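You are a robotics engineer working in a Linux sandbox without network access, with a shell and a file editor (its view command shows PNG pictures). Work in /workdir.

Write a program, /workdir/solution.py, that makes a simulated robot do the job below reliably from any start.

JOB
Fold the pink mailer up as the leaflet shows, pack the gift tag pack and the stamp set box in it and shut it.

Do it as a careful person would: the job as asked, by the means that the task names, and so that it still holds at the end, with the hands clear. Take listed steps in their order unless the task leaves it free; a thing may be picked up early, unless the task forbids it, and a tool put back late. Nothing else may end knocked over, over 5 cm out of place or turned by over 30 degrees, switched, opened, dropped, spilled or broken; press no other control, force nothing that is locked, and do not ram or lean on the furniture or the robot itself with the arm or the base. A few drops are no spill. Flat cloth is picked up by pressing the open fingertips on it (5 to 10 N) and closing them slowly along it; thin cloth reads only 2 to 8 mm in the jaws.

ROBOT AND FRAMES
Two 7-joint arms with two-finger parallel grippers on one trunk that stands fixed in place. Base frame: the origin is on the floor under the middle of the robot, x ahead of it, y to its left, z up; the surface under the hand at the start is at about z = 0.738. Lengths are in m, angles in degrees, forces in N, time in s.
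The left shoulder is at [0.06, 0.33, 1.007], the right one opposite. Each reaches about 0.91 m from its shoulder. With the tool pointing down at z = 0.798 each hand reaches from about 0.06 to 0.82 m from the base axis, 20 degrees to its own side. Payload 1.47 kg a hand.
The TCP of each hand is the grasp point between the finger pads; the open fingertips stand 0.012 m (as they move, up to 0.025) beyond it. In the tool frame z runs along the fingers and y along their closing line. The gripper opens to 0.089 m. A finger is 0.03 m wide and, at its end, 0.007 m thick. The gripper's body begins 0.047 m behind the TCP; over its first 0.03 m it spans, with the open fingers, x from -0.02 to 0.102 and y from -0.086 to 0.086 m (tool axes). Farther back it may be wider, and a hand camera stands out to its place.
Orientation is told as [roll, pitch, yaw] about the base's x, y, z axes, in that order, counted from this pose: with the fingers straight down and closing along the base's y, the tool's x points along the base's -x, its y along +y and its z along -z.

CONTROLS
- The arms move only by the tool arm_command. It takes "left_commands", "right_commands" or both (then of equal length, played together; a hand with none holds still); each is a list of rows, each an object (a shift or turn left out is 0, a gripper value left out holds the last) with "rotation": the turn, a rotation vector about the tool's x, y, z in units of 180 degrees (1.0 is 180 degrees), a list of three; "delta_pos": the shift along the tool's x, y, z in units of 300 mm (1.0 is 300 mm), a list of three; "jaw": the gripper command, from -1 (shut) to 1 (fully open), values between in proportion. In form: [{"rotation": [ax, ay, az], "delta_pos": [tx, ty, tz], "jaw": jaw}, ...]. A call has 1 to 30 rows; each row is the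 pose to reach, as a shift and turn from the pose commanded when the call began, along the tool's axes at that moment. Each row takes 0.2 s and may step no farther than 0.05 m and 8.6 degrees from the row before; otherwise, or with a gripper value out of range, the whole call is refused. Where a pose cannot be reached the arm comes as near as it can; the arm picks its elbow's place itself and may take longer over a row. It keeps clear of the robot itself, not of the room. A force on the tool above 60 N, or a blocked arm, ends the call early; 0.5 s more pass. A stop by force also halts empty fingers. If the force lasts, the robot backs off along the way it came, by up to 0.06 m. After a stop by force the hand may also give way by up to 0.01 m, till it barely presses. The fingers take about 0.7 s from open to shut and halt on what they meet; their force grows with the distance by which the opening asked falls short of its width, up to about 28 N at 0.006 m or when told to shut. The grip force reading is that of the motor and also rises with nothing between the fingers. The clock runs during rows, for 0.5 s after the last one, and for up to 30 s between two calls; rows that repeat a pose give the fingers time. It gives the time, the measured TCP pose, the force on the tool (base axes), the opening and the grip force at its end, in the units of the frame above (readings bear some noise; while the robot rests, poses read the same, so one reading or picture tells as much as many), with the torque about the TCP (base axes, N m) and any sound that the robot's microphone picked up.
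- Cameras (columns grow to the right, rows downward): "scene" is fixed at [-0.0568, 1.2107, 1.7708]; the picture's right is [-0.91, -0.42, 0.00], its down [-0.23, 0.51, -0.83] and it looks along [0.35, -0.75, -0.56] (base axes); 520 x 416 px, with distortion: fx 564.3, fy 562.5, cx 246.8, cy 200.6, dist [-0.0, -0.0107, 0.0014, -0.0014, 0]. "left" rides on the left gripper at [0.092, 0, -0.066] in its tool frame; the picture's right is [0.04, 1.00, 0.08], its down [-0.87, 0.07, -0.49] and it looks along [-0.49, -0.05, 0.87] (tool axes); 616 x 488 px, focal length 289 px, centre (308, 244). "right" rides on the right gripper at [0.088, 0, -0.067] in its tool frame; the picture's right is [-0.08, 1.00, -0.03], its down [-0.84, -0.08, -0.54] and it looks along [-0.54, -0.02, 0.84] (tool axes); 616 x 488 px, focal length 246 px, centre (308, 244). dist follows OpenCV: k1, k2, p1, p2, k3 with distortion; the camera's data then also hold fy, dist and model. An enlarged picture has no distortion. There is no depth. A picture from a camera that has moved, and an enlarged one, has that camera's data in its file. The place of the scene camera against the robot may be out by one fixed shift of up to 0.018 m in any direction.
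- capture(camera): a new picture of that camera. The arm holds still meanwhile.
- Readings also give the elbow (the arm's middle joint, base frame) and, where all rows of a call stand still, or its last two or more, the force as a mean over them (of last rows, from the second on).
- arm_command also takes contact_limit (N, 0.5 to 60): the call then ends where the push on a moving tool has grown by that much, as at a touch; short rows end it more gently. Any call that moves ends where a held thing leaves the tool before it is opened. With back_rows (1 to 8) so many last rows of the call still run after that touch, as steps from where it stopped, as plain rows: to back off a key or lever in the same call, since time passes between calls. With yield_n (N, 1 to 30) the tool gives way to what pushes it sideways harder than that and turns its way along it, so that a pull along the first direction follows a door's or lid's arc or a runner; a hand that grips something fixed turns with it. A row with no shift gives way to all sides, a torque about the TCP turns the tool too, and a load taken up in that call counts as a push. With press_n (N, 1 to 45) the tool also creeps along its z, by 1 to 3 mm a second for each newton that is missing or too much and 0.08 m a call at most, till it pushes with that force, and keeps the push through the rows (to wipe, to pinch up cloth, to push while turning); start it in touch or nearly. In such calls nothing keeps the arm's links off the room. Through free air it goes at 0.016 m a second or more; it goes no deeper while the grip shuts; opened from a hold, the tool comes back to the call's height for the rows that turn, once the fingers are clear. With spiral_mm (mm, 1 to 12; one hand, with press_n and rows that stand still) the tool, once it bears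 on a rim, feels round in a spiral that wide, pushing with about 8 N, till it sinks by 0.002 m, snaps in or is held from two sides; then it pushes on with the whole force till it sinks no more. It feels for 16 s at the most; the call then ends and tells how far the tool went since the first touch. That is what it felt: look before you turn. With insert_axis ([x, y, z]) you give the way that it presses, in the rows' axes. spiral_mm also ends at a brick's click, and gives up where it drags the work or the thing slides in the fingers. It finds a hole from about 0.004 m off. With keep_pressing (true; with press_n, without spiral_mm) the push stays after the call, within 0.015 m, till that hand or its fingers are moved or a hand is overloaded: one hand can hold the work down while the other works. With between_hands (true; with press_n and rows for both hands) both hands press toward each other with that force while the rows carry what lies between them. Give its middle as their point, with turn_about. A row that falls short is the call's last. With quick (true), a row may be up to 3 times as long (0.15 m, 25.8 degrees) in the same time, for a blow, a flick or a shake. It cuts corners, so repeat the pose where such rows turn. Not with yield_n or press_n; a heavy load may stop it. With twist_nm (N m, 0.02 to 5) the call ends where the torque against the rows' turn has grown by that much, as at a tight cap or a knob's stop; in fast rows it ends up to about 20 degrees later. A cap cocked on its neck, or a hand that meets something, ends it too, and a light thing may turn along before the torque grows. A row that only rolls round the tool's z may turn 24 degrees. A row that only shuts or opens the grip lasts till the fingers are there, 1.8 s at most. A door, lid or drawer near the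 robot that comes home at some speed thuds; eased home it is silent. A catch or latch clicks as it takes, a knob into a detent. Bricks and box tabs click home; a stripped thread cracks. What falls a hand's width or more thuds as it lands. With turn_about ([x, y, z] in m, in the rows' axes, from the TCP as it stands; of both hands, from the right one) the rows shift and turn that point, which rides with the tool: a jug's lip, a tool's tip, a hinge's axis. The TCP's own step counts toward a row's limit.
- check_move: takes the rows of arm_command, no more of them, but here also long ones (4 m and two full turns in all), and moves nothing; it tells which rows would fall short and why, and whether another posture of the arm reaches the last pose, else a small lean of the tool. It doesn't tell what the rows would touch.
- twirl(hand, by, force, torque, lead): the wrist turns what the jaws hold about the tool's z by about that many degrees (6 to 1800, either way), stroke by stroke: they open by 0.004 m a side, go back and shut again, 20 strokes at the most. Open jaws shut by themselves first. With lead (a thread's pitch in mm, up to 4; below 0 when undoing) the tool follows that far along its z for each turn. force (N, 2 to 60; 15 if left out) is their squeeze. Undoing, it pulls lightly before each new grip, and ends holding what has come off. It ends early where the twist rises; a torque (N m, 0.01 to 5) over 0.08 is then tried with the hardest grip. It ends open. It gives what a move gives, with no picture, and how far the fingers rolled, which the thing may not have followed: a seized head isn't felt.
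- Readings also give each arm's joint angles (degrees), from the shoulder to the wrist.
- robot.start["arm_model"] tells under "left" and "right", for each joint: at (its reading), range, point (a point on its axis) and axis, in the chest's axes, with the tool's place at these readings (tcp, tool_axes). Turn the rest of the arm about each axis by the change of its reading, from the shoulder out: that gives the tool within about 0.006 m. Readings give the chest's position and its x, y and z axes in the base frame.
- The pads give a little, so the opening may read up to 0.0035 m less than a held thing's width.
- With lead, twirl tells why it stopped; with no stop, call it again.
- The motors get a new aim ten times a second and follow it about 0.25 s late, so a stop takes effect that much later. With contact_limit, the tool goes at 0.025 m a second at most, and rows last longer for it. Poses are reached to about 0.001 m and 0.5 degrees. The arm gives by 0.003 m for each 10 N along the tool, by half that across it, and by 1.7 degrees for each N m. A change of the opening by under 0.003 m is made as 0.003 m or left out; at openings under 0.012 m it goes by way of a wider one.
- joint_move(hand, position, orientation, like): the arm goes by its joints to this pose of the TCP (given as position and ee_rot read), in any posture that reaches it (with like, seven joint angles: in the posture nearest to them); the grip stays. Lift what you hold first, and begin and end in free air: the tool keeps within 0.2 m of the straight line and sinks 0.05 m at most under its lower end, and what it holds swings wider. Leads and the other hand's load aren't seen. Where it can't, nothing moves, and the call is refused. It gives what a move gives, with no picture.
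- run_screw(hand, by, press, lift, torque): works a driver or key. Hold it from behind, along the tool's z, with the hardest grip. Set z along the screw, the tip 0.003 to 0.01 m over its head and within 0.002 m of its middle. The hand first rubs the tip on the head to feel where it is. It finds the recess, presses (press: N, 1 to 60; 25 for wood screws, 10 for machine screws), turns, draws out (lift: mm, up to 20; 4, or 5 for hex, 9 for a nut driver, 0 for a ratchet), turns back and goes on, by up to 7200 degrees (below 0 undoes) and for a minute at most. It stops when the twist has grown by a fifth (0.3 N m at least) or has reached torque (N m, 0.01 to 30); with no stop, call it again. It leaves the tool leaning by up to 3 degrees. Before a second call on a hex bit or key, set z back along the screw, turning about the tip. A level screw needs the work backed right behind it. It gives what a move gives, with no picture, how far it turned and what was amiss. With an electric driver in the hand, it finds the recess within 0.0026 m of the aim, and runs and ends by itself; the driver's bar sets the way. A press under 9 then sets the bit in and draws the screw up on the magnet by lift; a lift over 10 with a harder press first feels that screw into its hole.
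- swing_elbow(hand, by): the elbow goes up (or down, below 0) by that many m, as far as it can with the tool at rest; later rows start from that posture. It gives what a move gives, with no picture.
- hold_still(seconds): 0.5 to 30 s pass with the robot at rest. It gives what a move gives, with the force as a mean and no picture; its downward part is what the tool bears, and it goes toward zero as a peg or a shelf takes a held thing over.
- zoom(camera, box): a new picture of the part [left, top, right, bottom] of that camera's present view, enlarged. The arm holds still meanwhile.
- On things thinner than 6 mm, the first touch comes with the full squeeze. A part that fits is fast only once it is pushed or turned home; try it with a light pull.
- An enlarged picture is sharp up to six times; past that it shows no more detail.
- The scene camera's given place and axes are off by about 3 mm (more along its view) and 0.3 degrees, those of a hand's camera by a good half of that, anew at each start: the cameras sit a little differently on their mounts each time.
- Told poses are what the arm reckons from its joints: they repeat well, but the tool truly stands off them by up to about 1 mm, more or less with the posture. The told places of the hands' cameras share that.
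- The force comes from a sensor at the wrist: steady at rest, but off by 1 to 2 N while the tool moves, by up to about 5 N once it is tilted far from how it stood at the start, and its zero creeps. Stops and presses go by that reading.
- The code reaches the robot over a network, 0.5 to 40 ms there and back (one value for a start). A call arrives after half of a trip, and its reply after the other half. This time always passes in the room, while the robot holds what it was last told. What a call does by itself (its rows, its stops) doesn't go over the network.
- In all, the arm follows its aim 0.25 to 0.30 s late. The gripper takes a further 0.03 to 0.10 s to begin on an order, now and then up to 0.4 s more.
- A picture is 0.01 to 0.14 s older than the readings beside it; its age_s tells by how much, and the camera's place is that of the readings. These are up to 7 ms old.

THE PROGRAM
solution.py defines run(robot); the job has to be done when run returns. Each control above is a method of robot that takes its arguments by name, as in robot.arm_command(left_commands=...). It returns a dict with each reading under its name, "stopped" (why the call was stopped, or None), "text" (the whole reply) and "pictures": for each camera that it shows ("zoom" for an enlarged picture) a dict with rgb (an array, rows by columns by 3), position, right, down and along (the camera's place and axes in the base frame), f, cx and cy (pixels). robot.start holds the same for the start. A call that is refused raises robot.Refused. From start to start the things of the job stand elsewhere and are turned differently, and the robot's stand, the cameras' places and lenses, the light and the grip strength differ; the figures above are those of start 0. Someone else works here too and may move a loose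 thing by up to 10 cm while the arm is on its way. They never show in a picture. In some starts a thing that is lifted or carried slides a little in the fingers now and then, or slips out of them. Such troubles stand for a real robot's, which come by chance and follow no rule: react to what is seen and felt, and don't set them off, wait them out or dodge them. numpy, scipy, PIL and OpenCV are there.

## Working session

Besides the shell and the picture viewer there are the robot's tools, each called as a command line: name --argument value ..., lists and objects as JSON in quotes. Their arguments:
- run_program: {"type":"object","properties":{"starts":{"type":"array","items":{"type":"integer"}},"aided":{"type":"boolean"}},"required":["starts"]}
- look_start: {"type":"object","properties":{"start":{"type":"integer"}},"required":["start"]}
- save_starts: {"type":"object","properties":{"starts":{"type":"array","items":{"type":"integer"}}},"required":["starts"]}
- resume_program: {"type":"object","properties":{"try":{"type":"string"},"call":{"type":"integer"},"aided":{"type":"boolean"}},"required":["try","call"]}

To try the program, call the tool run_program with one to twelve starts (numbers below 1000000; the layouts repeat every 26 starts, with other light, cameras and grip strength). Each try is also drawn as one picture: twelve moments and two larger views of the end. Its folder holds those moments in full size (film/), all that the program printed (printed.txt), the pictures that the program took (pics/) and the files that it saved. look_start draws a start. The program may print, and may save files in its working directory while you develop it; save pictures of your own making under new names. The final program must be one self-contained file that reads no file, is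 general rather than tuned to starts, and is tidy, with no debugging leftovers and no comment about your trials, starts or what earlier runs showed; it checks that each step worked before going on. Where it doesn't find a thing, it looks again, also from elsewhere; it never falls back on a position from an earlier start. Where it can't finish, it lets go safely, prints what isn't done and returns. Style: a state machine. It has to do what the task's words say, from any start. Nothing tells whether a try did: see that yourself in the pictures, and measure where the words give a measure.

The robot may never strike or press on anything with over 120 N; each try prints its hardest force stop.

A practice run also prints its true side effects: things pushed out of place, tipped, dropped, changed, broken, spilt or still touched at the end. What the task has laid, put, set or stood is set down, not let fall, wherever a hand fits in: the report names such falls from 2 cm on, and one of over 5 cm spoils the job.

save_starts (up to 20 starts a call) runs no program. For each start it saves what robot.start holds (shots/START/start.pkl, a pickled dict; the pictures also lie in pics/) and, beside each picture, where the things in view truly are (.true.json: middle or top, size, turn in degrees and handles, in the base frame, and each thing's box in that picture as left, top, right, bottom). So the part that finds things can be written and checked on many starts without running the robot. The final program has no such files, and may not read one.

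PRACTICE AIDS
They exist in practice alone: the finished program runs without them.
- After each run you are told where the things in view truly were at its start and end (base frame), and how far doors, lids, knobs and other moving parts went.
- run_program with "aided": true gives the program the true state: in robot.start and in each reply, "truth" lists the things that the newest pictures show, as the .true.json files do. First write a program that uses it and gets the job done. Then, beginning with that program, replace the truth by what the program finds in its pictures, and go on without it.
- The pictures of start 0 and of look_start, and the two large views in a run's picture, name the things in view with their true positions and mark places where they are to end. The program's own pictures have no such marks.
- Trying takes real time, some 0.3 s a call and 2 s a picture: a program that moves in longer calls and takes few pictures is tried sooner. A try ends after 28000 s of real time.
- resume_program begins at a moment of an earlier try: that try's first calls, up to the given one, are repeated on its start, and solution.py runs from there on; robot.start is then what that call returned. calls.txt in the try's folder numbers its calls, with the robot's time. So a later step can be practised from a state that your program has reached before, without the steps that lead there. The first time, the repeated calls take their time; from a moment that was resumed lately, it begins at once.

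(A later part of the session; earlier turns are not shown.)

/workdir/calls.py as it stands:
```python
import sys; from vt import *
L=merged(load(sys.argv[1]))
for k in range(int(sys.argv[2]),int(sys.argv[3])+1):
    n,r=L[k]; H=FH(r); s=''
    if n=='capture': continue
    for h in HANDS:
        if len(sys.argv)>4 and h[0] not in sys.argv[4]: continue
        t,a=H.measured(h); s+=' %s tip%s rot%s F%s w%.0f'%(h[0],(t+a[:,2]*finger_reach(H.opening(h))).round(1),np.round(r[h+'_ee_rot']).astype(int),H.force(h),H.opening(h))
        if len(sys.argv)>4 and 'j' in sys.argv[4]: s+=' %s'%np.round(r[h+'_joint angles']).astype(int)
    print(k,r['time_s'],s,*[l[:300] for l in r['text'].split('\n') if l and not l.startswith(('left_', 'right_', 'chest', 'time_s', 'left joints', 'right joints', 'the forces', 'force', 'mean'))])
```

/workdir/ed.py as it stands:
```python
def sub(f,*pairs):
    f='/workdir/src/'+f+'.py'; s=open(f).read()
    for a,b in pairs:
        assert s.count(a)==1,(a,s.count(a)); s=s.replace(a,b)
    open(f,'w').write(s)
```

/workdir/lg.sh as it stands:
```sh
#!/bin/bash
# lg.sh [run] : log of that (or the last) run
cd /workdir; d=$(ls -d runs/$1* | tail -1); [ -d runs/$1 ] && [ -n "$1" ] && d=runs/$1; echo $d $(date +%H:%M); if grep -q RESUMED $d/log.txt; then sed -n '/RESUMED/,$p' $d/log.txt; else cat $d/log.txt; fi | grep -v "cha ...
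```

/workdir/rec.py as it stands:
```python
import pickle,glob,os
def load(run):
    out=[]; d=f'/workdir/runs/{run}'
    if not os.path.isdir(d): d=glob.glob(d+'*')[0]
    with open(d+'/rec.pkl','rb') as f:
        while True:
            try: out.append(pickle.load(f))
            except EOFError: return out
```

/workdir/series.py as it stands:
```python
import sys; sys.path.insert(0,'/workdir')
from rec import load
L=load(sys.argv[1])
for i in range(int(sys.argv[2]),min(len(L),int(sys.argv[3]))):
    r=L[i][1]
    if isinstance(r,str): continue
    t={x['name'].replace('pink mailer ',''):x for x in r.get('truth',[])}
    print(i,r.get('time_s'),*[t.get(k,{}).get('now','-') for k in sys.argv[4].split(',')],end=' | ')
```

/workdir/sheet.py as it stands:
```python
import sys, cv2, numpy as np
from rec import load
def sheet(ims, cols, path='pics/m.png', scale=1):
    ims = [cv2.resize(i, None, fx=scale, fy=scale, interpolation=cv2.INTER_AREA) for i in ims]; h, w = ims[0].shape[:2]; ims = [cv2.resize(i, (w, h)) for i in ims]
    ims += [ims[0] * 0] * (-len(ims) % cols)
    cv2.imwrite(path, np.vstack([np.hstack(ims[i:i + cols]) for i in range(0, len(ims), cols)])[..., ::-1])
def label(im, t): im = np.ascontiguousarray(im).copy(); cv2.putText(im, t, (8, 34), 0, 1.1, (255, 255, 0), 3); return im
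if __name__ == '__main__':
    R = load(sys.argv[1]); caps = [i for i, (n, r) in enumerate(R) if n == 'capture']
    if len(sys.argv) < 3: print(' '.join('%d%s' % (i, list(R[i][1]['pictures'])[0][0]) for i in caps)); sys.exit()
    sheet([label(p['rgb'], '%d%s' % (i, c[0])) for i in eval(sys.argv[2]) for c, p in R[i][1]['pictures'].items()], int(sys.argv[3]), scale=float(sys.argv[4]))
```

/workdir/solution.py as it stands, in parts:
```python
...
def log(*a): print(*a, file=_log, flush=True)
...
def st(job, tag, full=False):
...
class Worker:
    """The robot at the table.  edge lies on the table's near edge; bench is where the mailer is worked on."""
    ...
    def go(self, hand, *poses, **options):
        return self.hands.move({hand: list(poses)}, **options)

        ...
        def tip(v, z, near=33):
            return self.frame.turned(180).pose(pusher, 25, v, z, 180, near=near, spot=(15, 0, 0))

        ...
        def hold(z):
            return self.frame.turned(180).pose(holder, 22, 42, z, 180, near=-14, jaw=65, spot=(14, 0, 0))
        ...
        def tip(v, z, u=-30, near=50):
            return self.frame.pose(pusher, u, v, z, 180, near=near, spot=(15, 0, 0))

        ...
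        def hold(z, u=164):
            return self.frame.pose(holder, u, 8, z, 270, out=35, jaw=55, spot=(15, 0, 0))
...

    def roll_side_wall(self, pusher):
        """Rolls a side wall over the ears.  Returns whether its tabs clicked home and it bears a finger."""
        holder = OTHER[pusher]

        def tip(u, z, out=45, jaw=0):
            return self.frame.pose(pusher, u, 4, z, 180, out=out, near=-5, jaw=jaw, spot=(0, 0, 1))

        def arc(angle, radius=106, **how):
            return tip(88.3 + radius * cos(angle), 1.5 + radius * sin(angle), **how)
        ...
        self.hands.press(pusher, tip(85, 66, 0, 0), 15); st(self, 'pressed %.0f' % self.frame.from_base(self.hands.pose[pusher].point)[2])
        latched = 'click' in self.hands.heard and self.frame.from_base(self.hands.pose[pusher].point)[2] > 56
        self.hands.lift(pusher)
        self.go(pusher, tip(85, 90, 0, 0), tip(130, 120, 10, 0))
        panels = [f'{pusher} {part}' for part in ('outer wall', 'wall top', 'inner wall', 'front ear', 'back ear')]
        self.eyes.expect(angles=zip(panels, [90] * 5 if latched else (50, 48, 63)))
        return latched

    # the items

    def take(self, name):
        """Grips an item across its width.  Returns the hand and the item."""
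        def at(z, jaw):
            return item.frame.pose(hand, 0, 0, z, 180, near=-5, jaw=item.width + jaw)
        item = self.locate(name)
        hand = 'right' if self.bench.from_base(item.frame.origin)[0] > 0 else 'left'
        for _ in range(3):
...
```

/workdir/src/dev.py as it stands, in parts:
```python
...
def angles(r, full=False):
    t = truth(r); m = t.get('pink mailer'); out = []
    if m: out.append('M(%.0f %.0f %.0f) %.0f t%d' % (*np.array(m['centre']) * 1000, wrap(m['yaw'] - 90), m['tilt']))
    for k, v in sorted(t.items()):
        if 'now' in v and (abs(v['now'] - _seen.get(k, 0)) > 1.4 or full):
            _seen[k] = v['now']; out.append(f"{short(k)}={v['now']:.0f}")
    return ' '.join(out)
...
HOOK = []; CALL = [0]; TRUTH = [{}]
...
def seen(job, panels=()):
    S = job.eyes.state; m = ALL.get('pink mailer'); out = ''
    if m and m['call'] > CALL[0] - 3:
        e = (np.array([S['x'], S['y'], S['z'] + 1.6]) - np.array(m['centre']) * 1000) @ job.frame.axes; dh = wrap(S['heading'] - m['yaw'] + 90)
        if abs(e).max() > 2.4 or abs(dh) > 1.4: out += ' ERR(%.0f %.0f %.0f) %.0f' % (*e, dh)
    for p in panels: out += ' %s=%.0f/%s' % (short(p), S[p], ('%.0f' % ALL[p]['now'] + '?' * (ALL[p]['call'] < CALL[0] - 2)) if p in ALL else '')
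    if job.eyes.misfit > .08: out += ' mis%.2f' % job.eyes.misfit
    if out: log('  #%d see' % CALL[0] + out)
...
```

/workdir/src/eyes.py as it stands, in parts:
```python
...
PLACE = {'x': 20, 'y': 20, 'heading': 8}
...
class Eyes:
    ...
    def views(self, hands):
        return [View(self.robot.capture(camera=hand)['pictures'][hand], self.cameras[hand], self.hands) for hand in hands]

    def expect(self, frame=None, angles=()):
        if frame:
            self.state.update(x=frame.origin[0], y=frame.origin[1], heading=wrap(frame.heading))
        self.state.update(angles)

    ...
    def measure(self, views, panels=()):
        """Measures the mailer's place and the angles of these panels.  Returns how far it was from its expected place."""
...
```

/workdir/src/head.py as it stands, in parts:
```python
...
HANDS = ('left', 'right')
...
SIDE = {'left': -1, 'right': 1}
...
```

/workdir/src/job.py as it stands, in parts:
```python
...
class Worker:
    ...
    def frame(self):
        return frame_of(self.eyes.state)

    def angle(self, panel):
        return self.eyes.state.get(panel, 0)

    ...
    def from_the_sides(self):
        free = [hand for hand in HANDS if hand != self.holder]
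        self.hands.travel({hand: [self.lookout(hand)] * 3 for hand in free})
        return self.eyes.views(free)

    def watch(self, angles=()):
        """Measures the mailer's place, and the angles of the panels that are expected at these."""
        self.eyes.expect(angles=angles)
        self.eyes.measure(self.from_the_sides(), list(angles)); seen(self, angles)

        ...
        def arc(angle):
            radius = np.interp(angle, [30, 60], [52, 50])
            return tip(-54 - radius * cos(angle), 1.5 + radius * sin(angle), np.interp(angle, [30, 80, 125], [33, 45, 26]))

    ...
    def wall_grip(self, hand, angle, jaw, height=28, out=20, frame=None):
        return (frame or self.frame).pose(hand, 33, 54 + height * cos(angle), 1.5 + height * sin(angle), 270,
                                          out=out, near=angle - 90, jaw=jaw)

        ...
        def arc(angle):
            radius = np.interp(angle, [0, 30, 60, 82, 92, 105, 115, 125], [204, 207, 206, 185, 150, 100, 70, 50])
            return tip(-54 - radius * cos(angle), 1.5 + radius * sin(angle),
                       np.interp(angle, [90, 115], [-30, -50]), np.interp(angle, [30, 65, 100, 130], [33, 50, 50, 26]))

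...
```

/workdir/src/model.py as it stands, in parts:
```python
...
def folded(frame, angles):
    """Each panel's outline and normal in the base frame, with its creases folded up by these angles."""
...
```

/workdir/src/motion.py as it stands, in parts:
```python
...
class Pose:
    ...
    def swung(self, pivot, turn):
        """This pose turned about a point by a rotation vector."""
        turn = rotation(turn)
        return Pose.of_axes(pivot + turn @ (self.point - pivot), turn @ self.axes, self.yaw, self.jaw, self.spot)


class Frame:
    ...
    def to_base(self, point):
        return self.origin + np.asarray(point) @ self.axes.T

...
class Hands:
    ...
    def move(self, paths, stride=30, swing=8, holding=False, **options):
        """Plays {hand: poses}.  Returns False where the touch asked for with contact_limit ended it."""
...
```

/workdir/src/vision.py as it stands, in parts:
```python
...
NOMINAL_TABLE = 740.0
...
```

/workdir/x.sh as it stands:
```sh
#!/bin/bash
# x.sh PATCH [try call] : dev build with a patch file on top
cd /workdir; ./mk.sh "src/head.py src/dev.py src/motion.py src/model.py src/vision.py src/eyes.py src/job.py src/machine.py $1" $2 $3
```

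```bash
cd /workdir && python3 - <<'EOF'
from ed import sub
sub('job',('''        self.go(pusher, tip(50, 53, 16, 50), tip(48, 40, 7, 46), tip(48, 27, -3, 45), tip(55.6, 20, -8, 40.4),
                tip(63.4, 16, -8, 32.5), stride=8); st(self, 'down')
        self.go(pusher, *[tip(79.5, 18.2, -8, 16)] * 2, stride=2.5); st(self, 'g')
        self.go(pusher, tip(79.5, 14, -8, 16), *[tip(82, 13, -8, 12)] * 2); st(self, 'i')
        self.go(pusher, *[tip(70, 16, 0, 30)] * 2, tip(70, 80, 0, 30), tip(85, 80, 0, 0))
''','''        self.go(pusher, tip(50, 53, 16, 50), tip(48, 40, 7, 46), tip(48, 27, -3, 45), pinch(55.5, 19), pinch(61, 15), stride=8); st(self, 'down')
        for _ in range(4):
            self.go(pusher, pinch(69, 19), *[pinch(80, 21)] * 3, stride=2.5); st(self, 'g')
            self.go(pusher, pinch(80.5, 16), *[tip(82, 15, -8, 12)] * 2); st(self, 'i')
            self.go(pusher, *[pinch(66, 15)] * 3); st(self, 'j')
            if 'click' in self.hands.heard:
                break
        self.go(pusher, tip(70, 16, 0, 30), tip(70, 80, 0, 30), tip(85, 80, 0, 0))
'''),
('''        self.hold(holder, 50 if''','''
        def pinch(u, z):
            return tip(u, z, -8, 96.5 - u)
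        self.hold(holder, 50 if'''))
EOF
cat > src/x.py <<'EOF'

_new = Worker.roll_side_wall
_G = {}
import re as _re
_src = open('/workdir/runs/047_start4/solution.py').read()
_a = _src.index('    def roll_side_wall'); _b = _src.index('    # the items')
exec('class _W:\n' + _src[_a:_b])
def _r(self, pusher):
    if CALL[0] < 140: return _W.roll_side_wall(self, pusher)
    log('latched', _new(self, pusher)); raise RuntimeError('end')
Worker.roll_side_wall = _r
EOF
./x.sh src/x.py 047_start4 163
```

```text
(no output)
```

resume_program --try "047_start4" --call 163 --aided true

```text
start 4: the program ran to its end; ended at 261 s after 12 calls; force stops 0; side effects: swap box front is still touched; picture: runs/048_start4/film.png
truly, at the start (base frame, m): pink mailer middle [0.527, -0.131, 0.746], turned -134.0 degrees; gift tag pack middle [0.607, 0.136, 0.753], turned -5.0 degrees; pink mailer inside top [0.53, -0.133, 0.748], turned -134.0 degrees; stamp set box middle [0.472, -0.491, 0.753], turned -173.0 degrees; pink mailer front wall middle [0.466, -0.072, 0.746], turned to 0.0 degrees (shut 90.0, open 0.0); pink mailer right inner wall middle [0.398, -0.264, 0.746], turned to 0.0 degrees (shut 90.0, open 0.0); pink mailer left front ear middle [0.543, 0.005, 0.746], turned to -0.0 degrees (shut 90.0, open 0.0); water mister middle [0.36, -0.643, 0.857], turned -63.0 degrees; pink mailer right back ear middle [0.511, -0.267, 0.746], turned to 0.0 degrees (shut 90.0, open 0.0); pink mailer right wall top middle [0.421, -0.241, 0.746], turned to 0.0 degrees (shut 90.0, open 0.0); pink mailer right lid wing middle [0.579, -0.319, 0.746], turned to 0.0 degrees (shut 90.0, open 0.0); pink mailer right outer wall middle [0.444, -0.216, 0.746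], turned to -0.0 degrees (shut 90.0, open 0.0); pink mailer right front ear middle [0.392, -0.151, 0.746], turned to -0.0 degrees (shut 90.0, open 0.0); pink mailer left outer wall middle [0.61, -0.045, 0.746], turned to -0.0 degrees (shut 90.0, open 0.0); pink mailer left wall top middle [0.633, -0.021, 0.746], turned to 0.0 degrees (shut 90.0, open 0.0); pink mailer left inner wall middle [0.656, 0.003, 0.746], turned to 0.0 degrees (shut 90.0, open 0.0)
truly, at the end (base frame, m): pink mailer middle [0.477, -0.202, 0.746], turned 83.0 degrees; gift tag pack middle [0.607, 0.136, 0.753], turned -5.0 degrees; pink mailer inside top [0.473, -0.201, 0.748], turned 83.0 degrees; stamp set box middle [0.472, -0.491, 0.753], turned -173.0 degrees; pink mailer front wall middle [0.532, -0.208, 0.776], turned to 89.0 degrees (shut 90.0, open 0.0); pink mailer left front ear middle [0.497, -0.29, 0.776], turned to 89.5 degrees (shut 90.0, open 0.0); pink mailer left inner wall middle [0.467, -0.282, 0.778], turned to 94.6 degrees (shut 90.0, open 0.0); pink mailer left wall top middle [0.467, -0.286, 0.808], turned to 84.6 degrees (shut 90.0, open 0.0); pink mailer right lid wing middle [0.437, -0.096, 0.86], turned to 1.3 degrees (shut 90.0, open 0.0); pink mailer left outer wall middle [0.466, -0.29, 0.777], turned to 89.6 degrees (shut 90.0, open 0.0); pink mailer right wall top middle [0.488, -0.117, 0.808], turned to 83.0 degrees (shut 90.0, open 0.0); pink mailer left back ear middle [0.437, -0.282, 0.776], turned to 89.5 degrees (shut 90.0, open 0.0); pink mailer back wall middle [0.424, -0.195, 0.777], turned to 89.3 degrees (shut 90.0, open 0.0); pink mailer right outer wall middle [0.488, -0.114, 0.777], turned to 89.6 degrees (shut 90.0, open 0.0); pink mailer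 right inner wall middle [0.488, -0.121, 0.778], turned to 96.3 degrees (shut 90.0, open 0.0); pink mailer right front ear middle [0.518, -0.121, 0.776], turned to 89.5 degrees (shut 90.0, open 0.0)
truly, parts that move: pink mailer front wall turns from 90 (shut) to 0 (open) degrees: 0 at the start, 0 to 148.7 on the way, 89 at the end; pink mailer right inner wall turns from 90 (shut) to 0 (open) degrees: 0 at the start, 0 to 105.2 on the way, 96.3 at the end; pink mailer left front ear turns from 90 (shut) to 0 (open) degrees: -0 at the start, -35.3 to 154.1 on the way, 89.5 at the end; pink mailer right back ear turns from 90 (shut) to 0 (open) degrees: 0 at the start, -27.8 to 144.7 on the way, 89.5 at the end; pink mailer right wall top turns from 90 (shut) to 0 (open) degrees: 0 at the start, -0.4 to 99.3 on the way, 83 at the end; pink mailer right lid wing turns from 90 (shut) to 0 (open) degrees: 0 at the start, 0 to 1.3 on the way, 1.3 at the end; pink mailer right outer wall turns from 90 (shut) to 0 (open) degrees: -0 at the start, -0.1 to 90.4 on the way, 89.6 at the end; pink mailer right front ear turns from 90 (shut) to 0 (open) degrees: -0 at the start, -35.3 to 151.3 on the way, 89.5 at the end
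While folding the front wall: the right hand fell short of its place
```

```bash
cd /workdir && ./lg.sh | cut -c1-200
```

```text
runs/048_start4 10:18
=== RESUMED
#163 238s level L:F(-2 -1 4)e(0 0 2) R:F(1 0 3)e(1 0 1) M(477 -203 746) -7 lbe=90 lfe=90 liw=11 low=90 lwt=76
#164 245s down L:F(1 0 2)e(1 -1 1) R:F(-2 -1 2)e(-1 -1 0) M(477 -201 746) -7 liw=58 lwt=99
#165 247s g L:F(4 0 -1)e(1 0 -1) R:F(-4 0 3)e(-2 0 1) M(478 -199 747) -7 t1 liw=104 lwt=71
#166 248s i L:F(1 -1 4)e(0 1 3) R:F(-3 1 1)e(-1 0 1) M(479 -200 746) -8 lwt=75
#167 250s j R:F(0 0 2)e(0 0 1) M(477 -202 746) -7 liw=101 lwt=78
#168 251s g R:F(-1 1 2) M(478 -201 746) -7 heard: click, click
#169 253s i L:F(0 -1 5)e(1 0 3) R:F(-2 0 2) M(478 -201 746) -7 lwt=81
#170 254s j R:F(0 -1 5) M(477 -202 746) -7 liw=98
#173 258s pressed 65 L:F(-3 -5 15) R:F(0 1 1) M(478 -202 746) -7 liw=96 lwt=83
latched True
EXC RuntimeError('end') ['run:1385', 'run:1331', 'on_side_walls:1285', '_r:1351']
ARM l u436 z340 j3 34 j4 141 j5 81 j7 111
ARM r u519 z261 j3 116 j4 181 j5 149 j7 158
real time 49
```

```bash
cd /workdir; python3 - <<'EOF'
from ed import sub
sub('job',("pinch(80.5, 16), *[tip(82, 15, -8, 12)] * 2","pinch(80.5, 14.5), *[tip(82, 13, -8, 12)] * 2"))
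sub('x',("CALL[0] < 140","CALL[0] < 180"))
EOF
./x.sh src/x.py 047_start4 198
```

```text
(no output)
```

resume_program --try "047_start4" --call 198 --aided true

```text
start 4: the program ran to its end; ended at 319 s after 20 calls; force stops 0; side effects: swap box front is still touched; picture: runs/049_start4/film.png
truly, at the start (base frame, m): pink mailer middle [0.527, -0.131, 0.746], turned -134.0 degrees; gift tag pack middle [0.607, 0.136, 0.753], turned -5.0 degrees; pink mailer inside top [0.53, -0.133, 0.748], turned -134.0 degrees; stamp set box middle [0.472, -0.491, 0.753], turned -173.0 degrees; pink mailer front wall middle [0.466, -0.072, 0.746], turned to 0.0 degrees (shut 90.0, open 0.0); pink mailer right inner wall middle [0.398, -0.264, 0.746], turned to 0.0 degrees (shut 90.0, open 0.0); pink mailer left front ear middle [0.543, 0.005, 0.746], turned to -0.0 degrees (shut 90.0, open 0.0); water mister middle [0.36, -0.643, 0.857], turned -63.0 degrees; pink mailer right back ear middle [0.511, -0.267, 0.746], turned to 0.0 degrees (shut 90.0, open 0.0); pink mailer right wall top middle [0.421, -0.241, 0.746], turned to 0.0 degrees (shut 90.0, open 0.0); pink mailer right lid wing middle [0.579, -0.319, 0.746], turned to 0.0 degrees (shut 90.0, open 0.0); pink mailer right outer wall middle [0.444, -0.216, 0.746], turned to -0.0 degrees (shut 90.0, open 0.0); pink mailer right front ear middle [0.392, -0.151, 0.746], turned to -0.0 degrees (shut 90.0, open 0.0); pink mailer left outer wall middle [0.61, -0.045, 0.746], turned to -0.0 degrees (shut 90.0, open 0.0); pink mailer left wall top middle [0.633, -0.021, 0.746], turned to 0.0 degrees (shut 90.0, open 0.0); pink mailer left inner wall middle [0.656, 0.003, 0.746], turned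 to 0.0 degrees (shut 90.0, open 0.0)
truly, at the end (base frame, m): pink mailer middle [0.477, -0.204, 0.746], turned 83.0 degrees; gift tag pack middle [0.607, 0.136, 0.753], turned -5.0 degrees; stamp set box middle [0.472, -0.491, 0.753], turned -173.0 degrees; pink mailer front wall middle [0.531, -0.211, 0.776], turned to 89.2 degrees (shut 90.0, open 0.0); pink mailer left inner wall middle [0.467, -0.284, 0.778], turned to 94.7 degrees (shut 90.0, open 0.0); pink mailer left wall top middle [0.467, -0.288, 0.808], turned to 84.6 degrees (shut 90.0, open 0.0); pink mailer right lid wing middle [0.439, -0.099, 0.86], turned to 1.2 degrees (shut 90.0, open 0.0); pink mailer left outer wall middle [0.466, -0.292, 0.777], turned to 89.6 degrees (shut 90.0, open 0.0); pink mailer right inner wall middle [0.49, -0.107, 0.808], turned to 60.8 degrees (shut 90.0, open 0.0); pink mailer right wall top middle [0.493, -0.078, 0.796], turned to 52.6 degrees (shut 90.0, open 0.0); pink mailer left back ear middle [0.437, -0.284, 0.775], turned to 89.5 degrees (shut 90.0, open 0.0); pink mailer back wall middle [0.424, -0.197, 0.777], turned to 90.5 degrees (shut 90.0, open 0.0); pink mailer right outer wall middle [0.491, -0.096, 0.77], turned to 50.0 degrees (shut 90.0, open 0.0); pink mailer right front ear middle [0.519, -0.122, 0.776], turned to 85.7 degrees (shut 90.0, open 0.0); pink mailer right back ear middle [0.458, -0.114, 0.775], turned to 86.8 degrees (shut 90.0, open 0.0); pink mailer lid middle [0.426, -0.197, 0.86], turned to 1.0 degrees (shut 90.0, open 0.0)
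truly, parts that move: pink mailer front wall turns from 90 (shut) to 0 (open) degrees: 0 at the start, 0 to 90 on the way, 89.2 at the end; pink mailer right inner wall turns from 90 (shut) to 0 (open) degrees: 0 at the start, 0 to 107.3 on the way, 60.8 at the end; pink mailer left front ear turns from 90 (shut) to 0 (open) degrees: -0 at the start, -0 to -0 on the way, -0 at the end; pink mailer right back ear turns from 90 (shut) to 0 (open) degrees: 0 at the start, 0 to 90 on the way, 86.8 at the end; pink mailer right wall top turns from 90 (shut) to 0 (open) degrees: 0 at the start, 0 to 52.6 on the way, 52.6 at the end; pink mailer right lid wing turns from 90 (shut) to 0 (open) degrees: 0 at the start, 0 to 1.3 on the way, 1.2 at the end; pink mailer right outer wall turns from 90 (shut) to 0 (open) degrees: -0 at the start, -0 to 90.4 on the way, 50 at the end; pink mailer right front ear turns from 90 (shut) to 0 (open) degrees: -0 at the start, -0 to 90.1 on the way, 85.7 at the end
While folding the front wall: the right hand fell short of its place
While rolling the side walls: the mailer has been moved
```

```bash
cd /workdir && ./lg.sh | cut -c1-200
```

```text
runs/049_start4 10:22
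=== RESUMED
#198 280s lowered L:F(-1 -1 1)e(0 0 -1) R:F(0 1 2)e(0 0 1) M(477 -205 747) -7 t1 lbe=87
#199 290s level L:F(-4 -1 7)e(-2 3 6) R:F(5 2 1)e(5 2 1) M(480 -209 746) -8 lfe=88 liw=34 low=65
#200 292s down L:F(3 0 8)e(4 1 7) L:w40.4 R:F(-1 0 3)e(-1 0 1) M(478 -204 746) -8 lbe=89 liw=68 low=88
#201 294s g L:F(6 2 3)e(5 -1 4) L:w33.6 R:F(-5 -1 3)e(-4 -1 1) M(477 -201 746) -7 liw=78
#202 295s i L:F(4 -3 13)e(6 0 11) L:w33.2 R:F(-5 0 2)e(-4 0 1) M(478 -201 746) -7
#203 296s j L:F(0 -1 7)e(2 0 5) L:w36.4 R:F(-4 1 2)e(-3 0 1) M(478 -202 746) -7 liw=72
#204 298s g L:F(6 1 3)e(5 -1 3) L:w33.2 R:F(-5 0 3)e(-4 0 1) M(477 -201 746) -7 liw=79
#205 300s i L:F(1 -4 14)e(5 0 11) L:w33.2 R:F(-4 1 2)e(-3 0 1) M(478 -201 746) -7
#206 301s j L:F(-1 0 7)e(2 0 5) L:w36.4 R:F(-3 0 2)e(-2 0 0) M(478 -203 746) -7 liw=74
#207 303s g L:F(6 2 2)e(5 -1 3) L:w33.2 R:F(-5 -1 3)e(-4 0 0) M(477 -201 746) -7 liw=83
#208 304s i L:F(4 -2 11)e(6 0 9) L:w31.2 R:F(-5 0 2)e(-3 0 0) M(477 -201 746) -7
#209 305s j L:F(1 2 6)e(2 0 5) L:w37.2 R:F(-3 1 2)e(-2 0 1) M(478 -203 746) -7 liw=72
#210 307s g L:F(6 1 2)e(5 -1 3) L:w33.2 R:F(-5 -1 3)e(-4 0 0) M(477 -201 746) -7 liw=83
#211 309s i L:F(4 -1 10)e(6 1 9) L:w31.2 R:F(-5 0 3)e(-3 0 0) M(477 -202 746) -7
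#212 311s j L:F(0 0 6)e(1 1 5) L:w36.8 R:F(-3 1 2)e(-2 0 0) M(478 -203 746) -7 liw=74
#216 317s pressed 65 L:F(-3 -3 13) R:F(1 2 -1)e(-1 0 0) M(478 -204 746) -7 lbe=87 lfe=87 liw=64 low=50
latched False
EXC RuntimeError('end') ['run:1385', 'run:1331', 'on_side_walls:1285', '_r:1351']
ARM l u436 z340 j3 34 j4 141 j5 82 j7 111
ARM r u519 z261 j3 116 j4 181 j5 149 j7 158
real time 106
```

```bash
cd /workdir && python3 series.py 049_start4 192 206 "right outer wall,right wall top,right inner wall"; echo; grep -n "see" runs/049_start4/log.txt | tail -5; python3 calls.py 049_start4 199 202 l | cut -c1-120;  python3 calls.py 048_start4 163 166 l | cut -c1-120
```

```text
192 269.6 - - 61.9 | 193 None - - 61.9 | 194 272.5 - - 61.9 | 195 274.8 - 51.5 - | 196 276.9 49.9 51.5 - | 197 278.6 49.9 51.5 - | 198 279.7 49.9 51.5 61.8 | 199 289.9 65.0 - 33.6 | 200 292.0 88.5 - 67.6 | 201 294.1 88.9 - 77.9 | 202 295.3 88.9 - 78.0 | 203 296.4 88.9 - 72.5 | 204 298.4 88.9 - 79.3 | 205 299.5 88.9 - 79.3 | 
25:  #106 see lbe=85/80 lfe=88/84
31:  #127 see ERR(-3 1 0) 0 rbe=85/82 rfe=91/87
52:  #173 see ERR(9 1 0) -0
54:  #176 see ERR(10 2 -1) 0
58:  #193 see ERR(5 3 -2) 2
199 289.9  l tip[ 493.  -127.   805.8] rot[ 23  -4 173] F[-0.2  4.2  7.5] w57
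200 292.0  l tip[ 491.7 -131.3  769.4] rot[ -8  -4 172] F[-0.4 -2.5  7.6] w40
201 294.1  l tip[ 490.9 -123.5  771.4] rot[ -8  -5 172] F[ 1.  -6.4  3.3] w34
202 295.3  l tip[ 492.  -124.8  770.2] rot[ -7  -4 172] F[-3.  -3.4 13.3] w33
163 237.5  l tip[ 490.5 -124.8  801.6] rot[ 24  -5 173] F[-0.6  2.5  3.7] w54
164 245.1  l tip[ 490.8 -124.2  762.7] rot[ -8  -5 173] F[ 0.2 -1.3  1.7] w34
165 247.2  l tip[ 493.2 -114.5  766.2] rot[ -8  -5 173] F[-0.2 -3.8 -1.3] w18
166 248.3  l tip[ 494.3 -114.6  763.1] rot[ -8  -5 173] F[-1.4 -1.2  4.2] w14
```

```bash
cd /workdir && cat >> src/x.py <<'EOF'
def _hook(tag):
    if CALL[0] > 198 and tag in ('level', 'down', 'g'):
        JOB[0].eyes.views(HANDS); log(angles(TRUTH[0], True))
        if tag == 'g': raise RuntimeError('end')
HOOK.append(_hook)
EOF
./x.sh src/x.py 047_start4 198
```

```text
(no output)
```

resume_program --try "047_start4" --call 198 --aided true

```text
start 4: the program ran to its end; ended at 295 s after 9 calls; force stops 0; side effects: swap box front is still touched; swap box right inner is still touched; swap box right roll is still touched; picture: runs/050_start4/film.png
truly, at the start (base frame, m): pink mailer middle [0.527, -0.131, 0.746], turned -134.0 degrees; gift tag pack middle [0.607, 0.136, 0.753], turned -5.0 degrees; pink mailer inside top [0.53, -0.133, 0.748], turned -134.0 degrees; stamp set box middle [0.472, -0.491, 0.753], turned -173.0 degrees; pink mailer front wall middle [0.466, -0.072, 0.746], turned to 0.0 degrees (shut 90.0, open 0.0); pink mailer right inner wall middle [0.398, -0.264, 0.746], turned to 0.0 degrees (shut 90.0, open 0.0); pink mailer left front ear middle [0.543, 0.005, 0.746], turned to -0.0 degrees (shut 90.0, open 0.0); water mister middle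 [0.36, -0.643, 0.857], turned -63.0 degrees; pink mailer right back ear middle [0.511, -0.267, 0.746], turned to 0.0 degrees (shut 90.0, open 0.0); pink mailer right wall top middle [0.421, -0.241, 0.746], turned to 0.0 degrees (shut 90.0, open 0.0); pink mailer right lid wing middle [0.579, -0.319, 0.746], turned to 0.0 degrees (shut 90.0, open 0.0); pink mailer right outer wall middle [0.444, -0.216, 0.746], turned to -0.0 degrees (shut 90.0, open 0.0); pink mailer right front ear middle [0.392, -0.151, 0.746], turned to -0.0 degrees (shut 90.0, open 0.0); pink mailer left outer wall middle [0.61, -0.045, 0.746], turned to -0.0 degrees (shut 90.0, open 0.0); pink mailer left wall top middle [0.633, -0.021, 0.746], turned to 0.0 degrees (shut 90.0, open 0.0); pink mailer left inner wall middle [0.656, 0.003, 0.746], turned to 0.0 degrees (shut 90.0, open 0.0)
truly, at the end (base frame, m): pink mailer middle [0.477, -0.201, 0.746], turned 83.0 degrees; gift tag pack middle [0.607, 0.136, 0.753], turned -5.0 degrees; pink mailer inside top [0.473, -0.2, 0.748], turned 83.0 degrees; stamp set box middle [0.472, -0.491, 0.753], turned -173.0 degrees; pink mailer right inner wall middle [0.487, -0.127, 0.779], turned to 79.2 degrees (shut 90.0, open 0.0); pink mailer right wall top middle [0.488, -0.115, 0.807], turned to 86.2 degrees (shut 90.0, open 0.0); pink mailer right outer wall middle [0.489, -0.112, 0.777], turned to 88.9 degrees (shut 90.0, open 0.0); pink mailer right front ear middle [0.519, -0.12, 0.776], turned to 89.4 degrees (shut 90.0, open 0.0); pink mailer front wall middle [0.531, -0.208, 0.776], turned to 89.3 degrees (shut 90.0, open 0.0); pink mailer left inner wall middle [0.467, -0.281, 0.778], turned to 94.7 degrees (shut 90.0, open 0.0); pink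 mailer left wall top middle [0.466, -0.285, 0.807], turned to 84.6 degrees (shut 90.0, open 0.0); pink mailer left outer wall middle [0.466, -0.288, 0.777], turned to 89.6 degrees (shut 90.0, open 0.0); pink mailer right lid wing middle [0.439, -0.095, 0.86], turned to 1.2 degrees (shut 90.0, open 0.0); pink mailer back wall middle [0.424, -0.194, 0.777], turned to 90.5 degrees (shut 90.0, open 0.0); pink mailer lid middle [0.426, -0.194, 0.86], turned to 1.0 degrees (shut 90.0, open 0.0); pink mailer left lid wing middle [0.413, -0.292, 0.86], turned to 1.3 degrees (shut 90.0, open 0.0)
truly, parts that move: pink mailer front wall turns from 90 (shut) to 0 (open) degrees: 0 at the start, 0 to 90 on the way, 89.3 at the end; pink mailer right inner wall turns from 90 (shut) to 0 (open) degrees: 0 at the start, 0 to 79.2 on the way, 79.2 at the end; pink mailer left front ear turns from 90 (shut) to 0 (open) degrees: -0 at the start, -0 to -0 on the way, -0 at the end; pink mailer right back ear turns from 90 (shut) to 0 (open) degrees: 0 at the start, 0 to 89.4 on the way, 89.4 at the end; pink mailer right wall top turns from 90 (shut) to 0 (open) degrees: 0 at the start, 0 to 89.2 on the way, 86.2 at the end; pink mailer right lid wing turns from 90 (shut) to 0 (open) degrees: 0 at the start, 0 to 1.2 on the way, 1.2 at the end; pink mailer right outer wall turns from 90 (shut) to 0 (open) degrees: -0 at the start, -0 to 88.9 on the way, 88.9 at the end; pink mailer right front ear turns from 90 (shut) to 0 (open) degrees: -0 at the start, -0 to 89.4 on the way, 89.4 at the end
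While folding the front wall: the right hand fell short of its place
While rolling the side walls: the mailer has been moved
```

```bash
cd /workdir && ./lg.sh | cut -c1-200; python3 sheet.py 050_start4 "[200,203,206,201,204,207]" 3 0.7
```

```text
runs/050_start4 10:24
=== RESUMED
#198 280s lowered L:F(-1 -1 1)e(0 0 -1) R:F(0 1 2)e(0 0 1) M(477 -205 747) -7 t1 lbe=87
#199 290s level L:F(-4 -1 8)e(-3 2 6) R:F(6 3 2)e(4 2 1) M(479 -209 746) -8 lfe=88 liw=33 low=64 lwt=80
M(479 -209 746) -8 bw=90 fw=90 lbe=88 lfe=88 liw=36 llw=1 low=66 lwt=77 lid=1 riw=95 rlw=1 row=90 rwt=85
#202 292s down L:F(2 0 8)e(3 0 7) L:w40.8 R:F(0 2 1)e(-1 0 1) M(478 -204 746) -8 lbe=89 liw=66 low=89 lwt=89
M(478 -204 746) -8 bw=90 fw=89 lfe=89 liw=66 llw=1 low=89 lwt=89 lid=1 riw=95 rlw=1 row=90 rwt=85
#205 294s g L:F(6 1 3)e(5 -1 4) L:w33.2 R:F(-5 0 2)e(-4 0 1) M(477 -201 746) -7 liw=79 lwt=86
M(477 -201 746) -7 bw=90 fw=89 lfe=89 liw=79 llw=1 low=89 lwt=86 lid=1 riw=95 rlw=1 row=90 rwt=85
EXC RuntimeError('end') ['run:1390', 'run:1331', 'on_side_walls:1285', '_r:1351', 'roll_side_wall:1042', 'st:76', '_hook:1356']
ARM l u436 z340 j3 34 j4 141 j5 82 j7 111
ARM r u519 z261 j3 116 j4 181 j5 149 j7 158
real time 41
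```

View /workdir/pics/m.png

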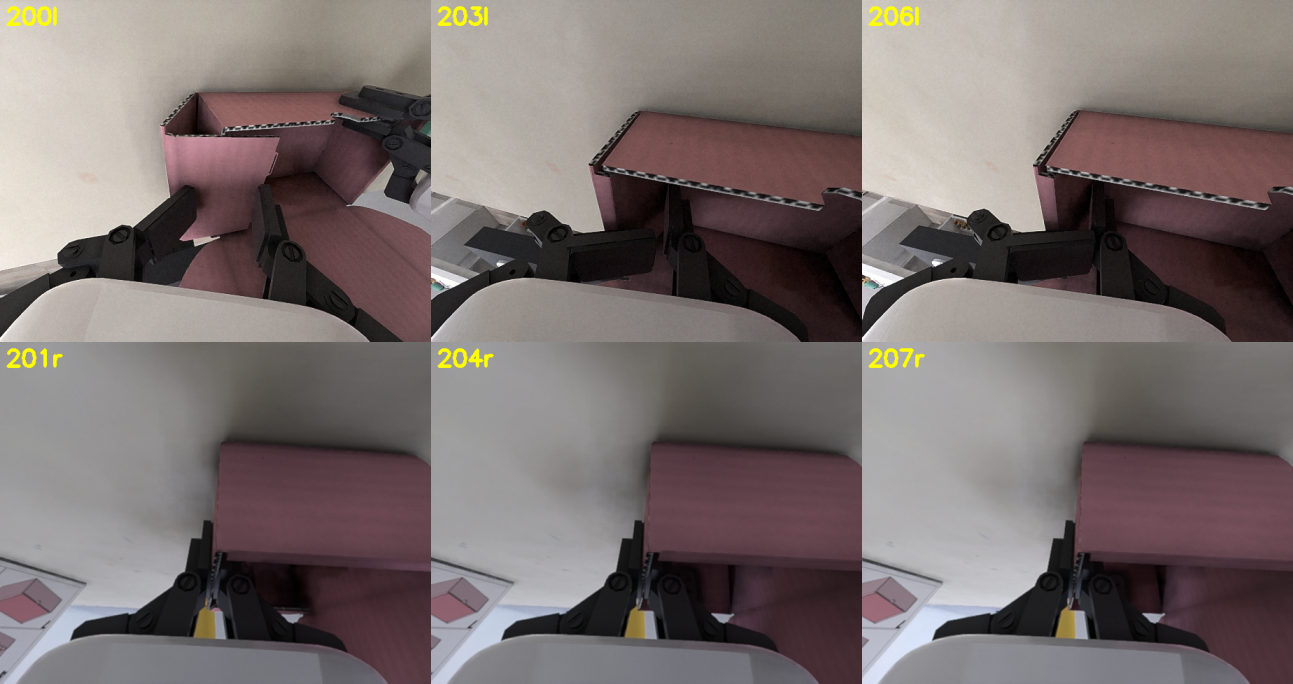

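```bash
cd /workdir; python3 - <<'EOF'
from ed import sub
sub('job',('''        tipped = self.wall_grip(holder, 88, 0).swung(self.frame.to_base([SIDE[holder] * 89, 0, 0]),
                                                         self.frame.axes[:, 1] * SIDE[holder] * 9)
        self.hands.move({holder: [tipped], pusher: [tip(234, 70, 36), tip(234, 9, 36)]}, holding=True); st(self, 'lifted')
        self.go(pusher, tip(196, 9), holding=True)
        self.hands.move({holder: [self.wall_grip(holder, 89, 0)], pusher: [arc(12), arc(20)]}, holding=True); st(self, 'lowered')
        self.hands.heard = ''
        self.go(pusher, arc(32), arc(45), arc(60, 100), arc(75, 98, out=42, jaw=25), arc(88, 96, out=40, jaw=50),
                tip(74, 94, 36, 54), tip(60, 82, 30, 54), tip(52, 66, 24, 54)); st(self, 'level')
''','''        self.hands.heard = ''
        panels = self.eyes.loose = [f'{pusher} {part}' for part in ('outer wall', 'wall top', 'inner wall')]
        if pusher in self.rolled:
            self.go(pusher, tip(165, 110), tip(115, 78, 36, 54), tip(60, 74, 30, 54), tip(52, 66, 24, 52)); st(self, 'level')
        else:
            tipped = self.wall_grip(holder, 88, 0).swung(self.frame.to_base([SIDE[holder] * 89, 0, 0]),
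                                                         self.frame.axes[:, 1] * SIDE[holder] * 9)
            self.hands.move({holder: [tipped], pusher: [tip(234, 70, 36), tip(234, 9, 36)]}, holding=True); st(self, 'lifted')
            self.go(pusher, tip(196, 9), holding=True)
            self.hands.move({holder: [self.wall_grip(holder, 89, 0)], pusher: [arc(12), arc(20)]}, holding=True); st(self, 'lowered')
            self.go(pusher, arc(32), arc(45), arc(60, 100), arc(75, 98, out=42, jaw=25), arc(88, 96, out=40, jaw=50),
                    tip(74, 94, 36, 54), tip(60, 82, 30, 54), tip(52, 66, 24, 54)); st(self, 'level')
            self.rolled.add(pusher)
'''),
('''        panels = [f'{pusher} {part}' for part in ('outer wall', 'wall top', 'inner wall', 'front ear', 'back ear')]
        self.eyes.expect(angles=zip(panels, [90] * 5 if latched else (50, 48, 63)))
''','''        self.eyes.expect(angles=zip(panels, (90, 90, 90) if latched else (50, 52, 62)))
        self.eyes.expect(angles={f'{pusher} front ear': 90, f'{pusher} back ear': 90})
        self.eyes.loose = [] if latched else panels[:1]
'''),
("self.items, self.packed = {}, {}","self.items, self.packed, self.rolled = {}, {}, set()"),
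('''    def watch(self, angles=()):
        """Measures the mailer's place, and the angles of the panels that are expected at these."""
        self.eyes.expect(angles=angles)
        self.eyes.measure(self.from_the_sides(), list(angles)); seen(self, angles)
''','''    def watch(self):
        self.eyes.measure(self.from_the_sides()); seen(self, self.eyes.loose)

    @contextlib.contextmanager
    def folding(self, angles):
        """Brackets the strokes that are to leave panels at these angles, and measures what they did."""
        self.eyes.loose = list(angles)
        yield
        self.eyes.expect(angles=angles)
        self.watch()
        self.eyes.loose = []
'''))
sub('eyes',("def measure(self, views, panels=()):\n        \"\"\"Measures the mailer's place and the angles of these panels.  Returns","def measure(self, views):\n        \"\"\"Measures the mailer's place and its loose panels.  Returns"),
("self.state, self.touches, self.filled = {'z': NOMINAL_TABLE}, [], False","self.state, self.touches, self.loose, self.filled = {'z': NOMINAL_TABLE}, [], [], False"),
("loose = {**PLACE,","spreads = {**PLACE,"),("state, loose, (0.125","state, spreads, (0.125"),("for panel in panels:","for panel in self.loose:"),
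("{**loose, **dict.fromkeys(panels, 6)}, (0.25, 0.5, 1) if panels else","{**spreads, **dict.fromkeys(self.loose, 6)}, (0.25, 0.5, 1) if self.loose else"),
('''how far each crease is folded."""''','''how far each crease is folded.  Loose panels may stand at any angle."""'''))
EOF
grep -n "self.watch({" src/job.py
```

```text
211:        self.watch({'front wall': 88, 'left front ear': -20, 'right front ear': -20})
271:        self.watch({'back wall': 88, 'left back ear': -20, 'right back ear': -20})
296:        self.watch({f'{pusher} back ear': 85, f'{pusher} front ear': 85})
441:        self.watch({'tuck flap': 62})
452:        self.watch({f'{pusher} lid wing': 92})
487:        self.watch({'lid': 91, 'tuck flap': 90})
```

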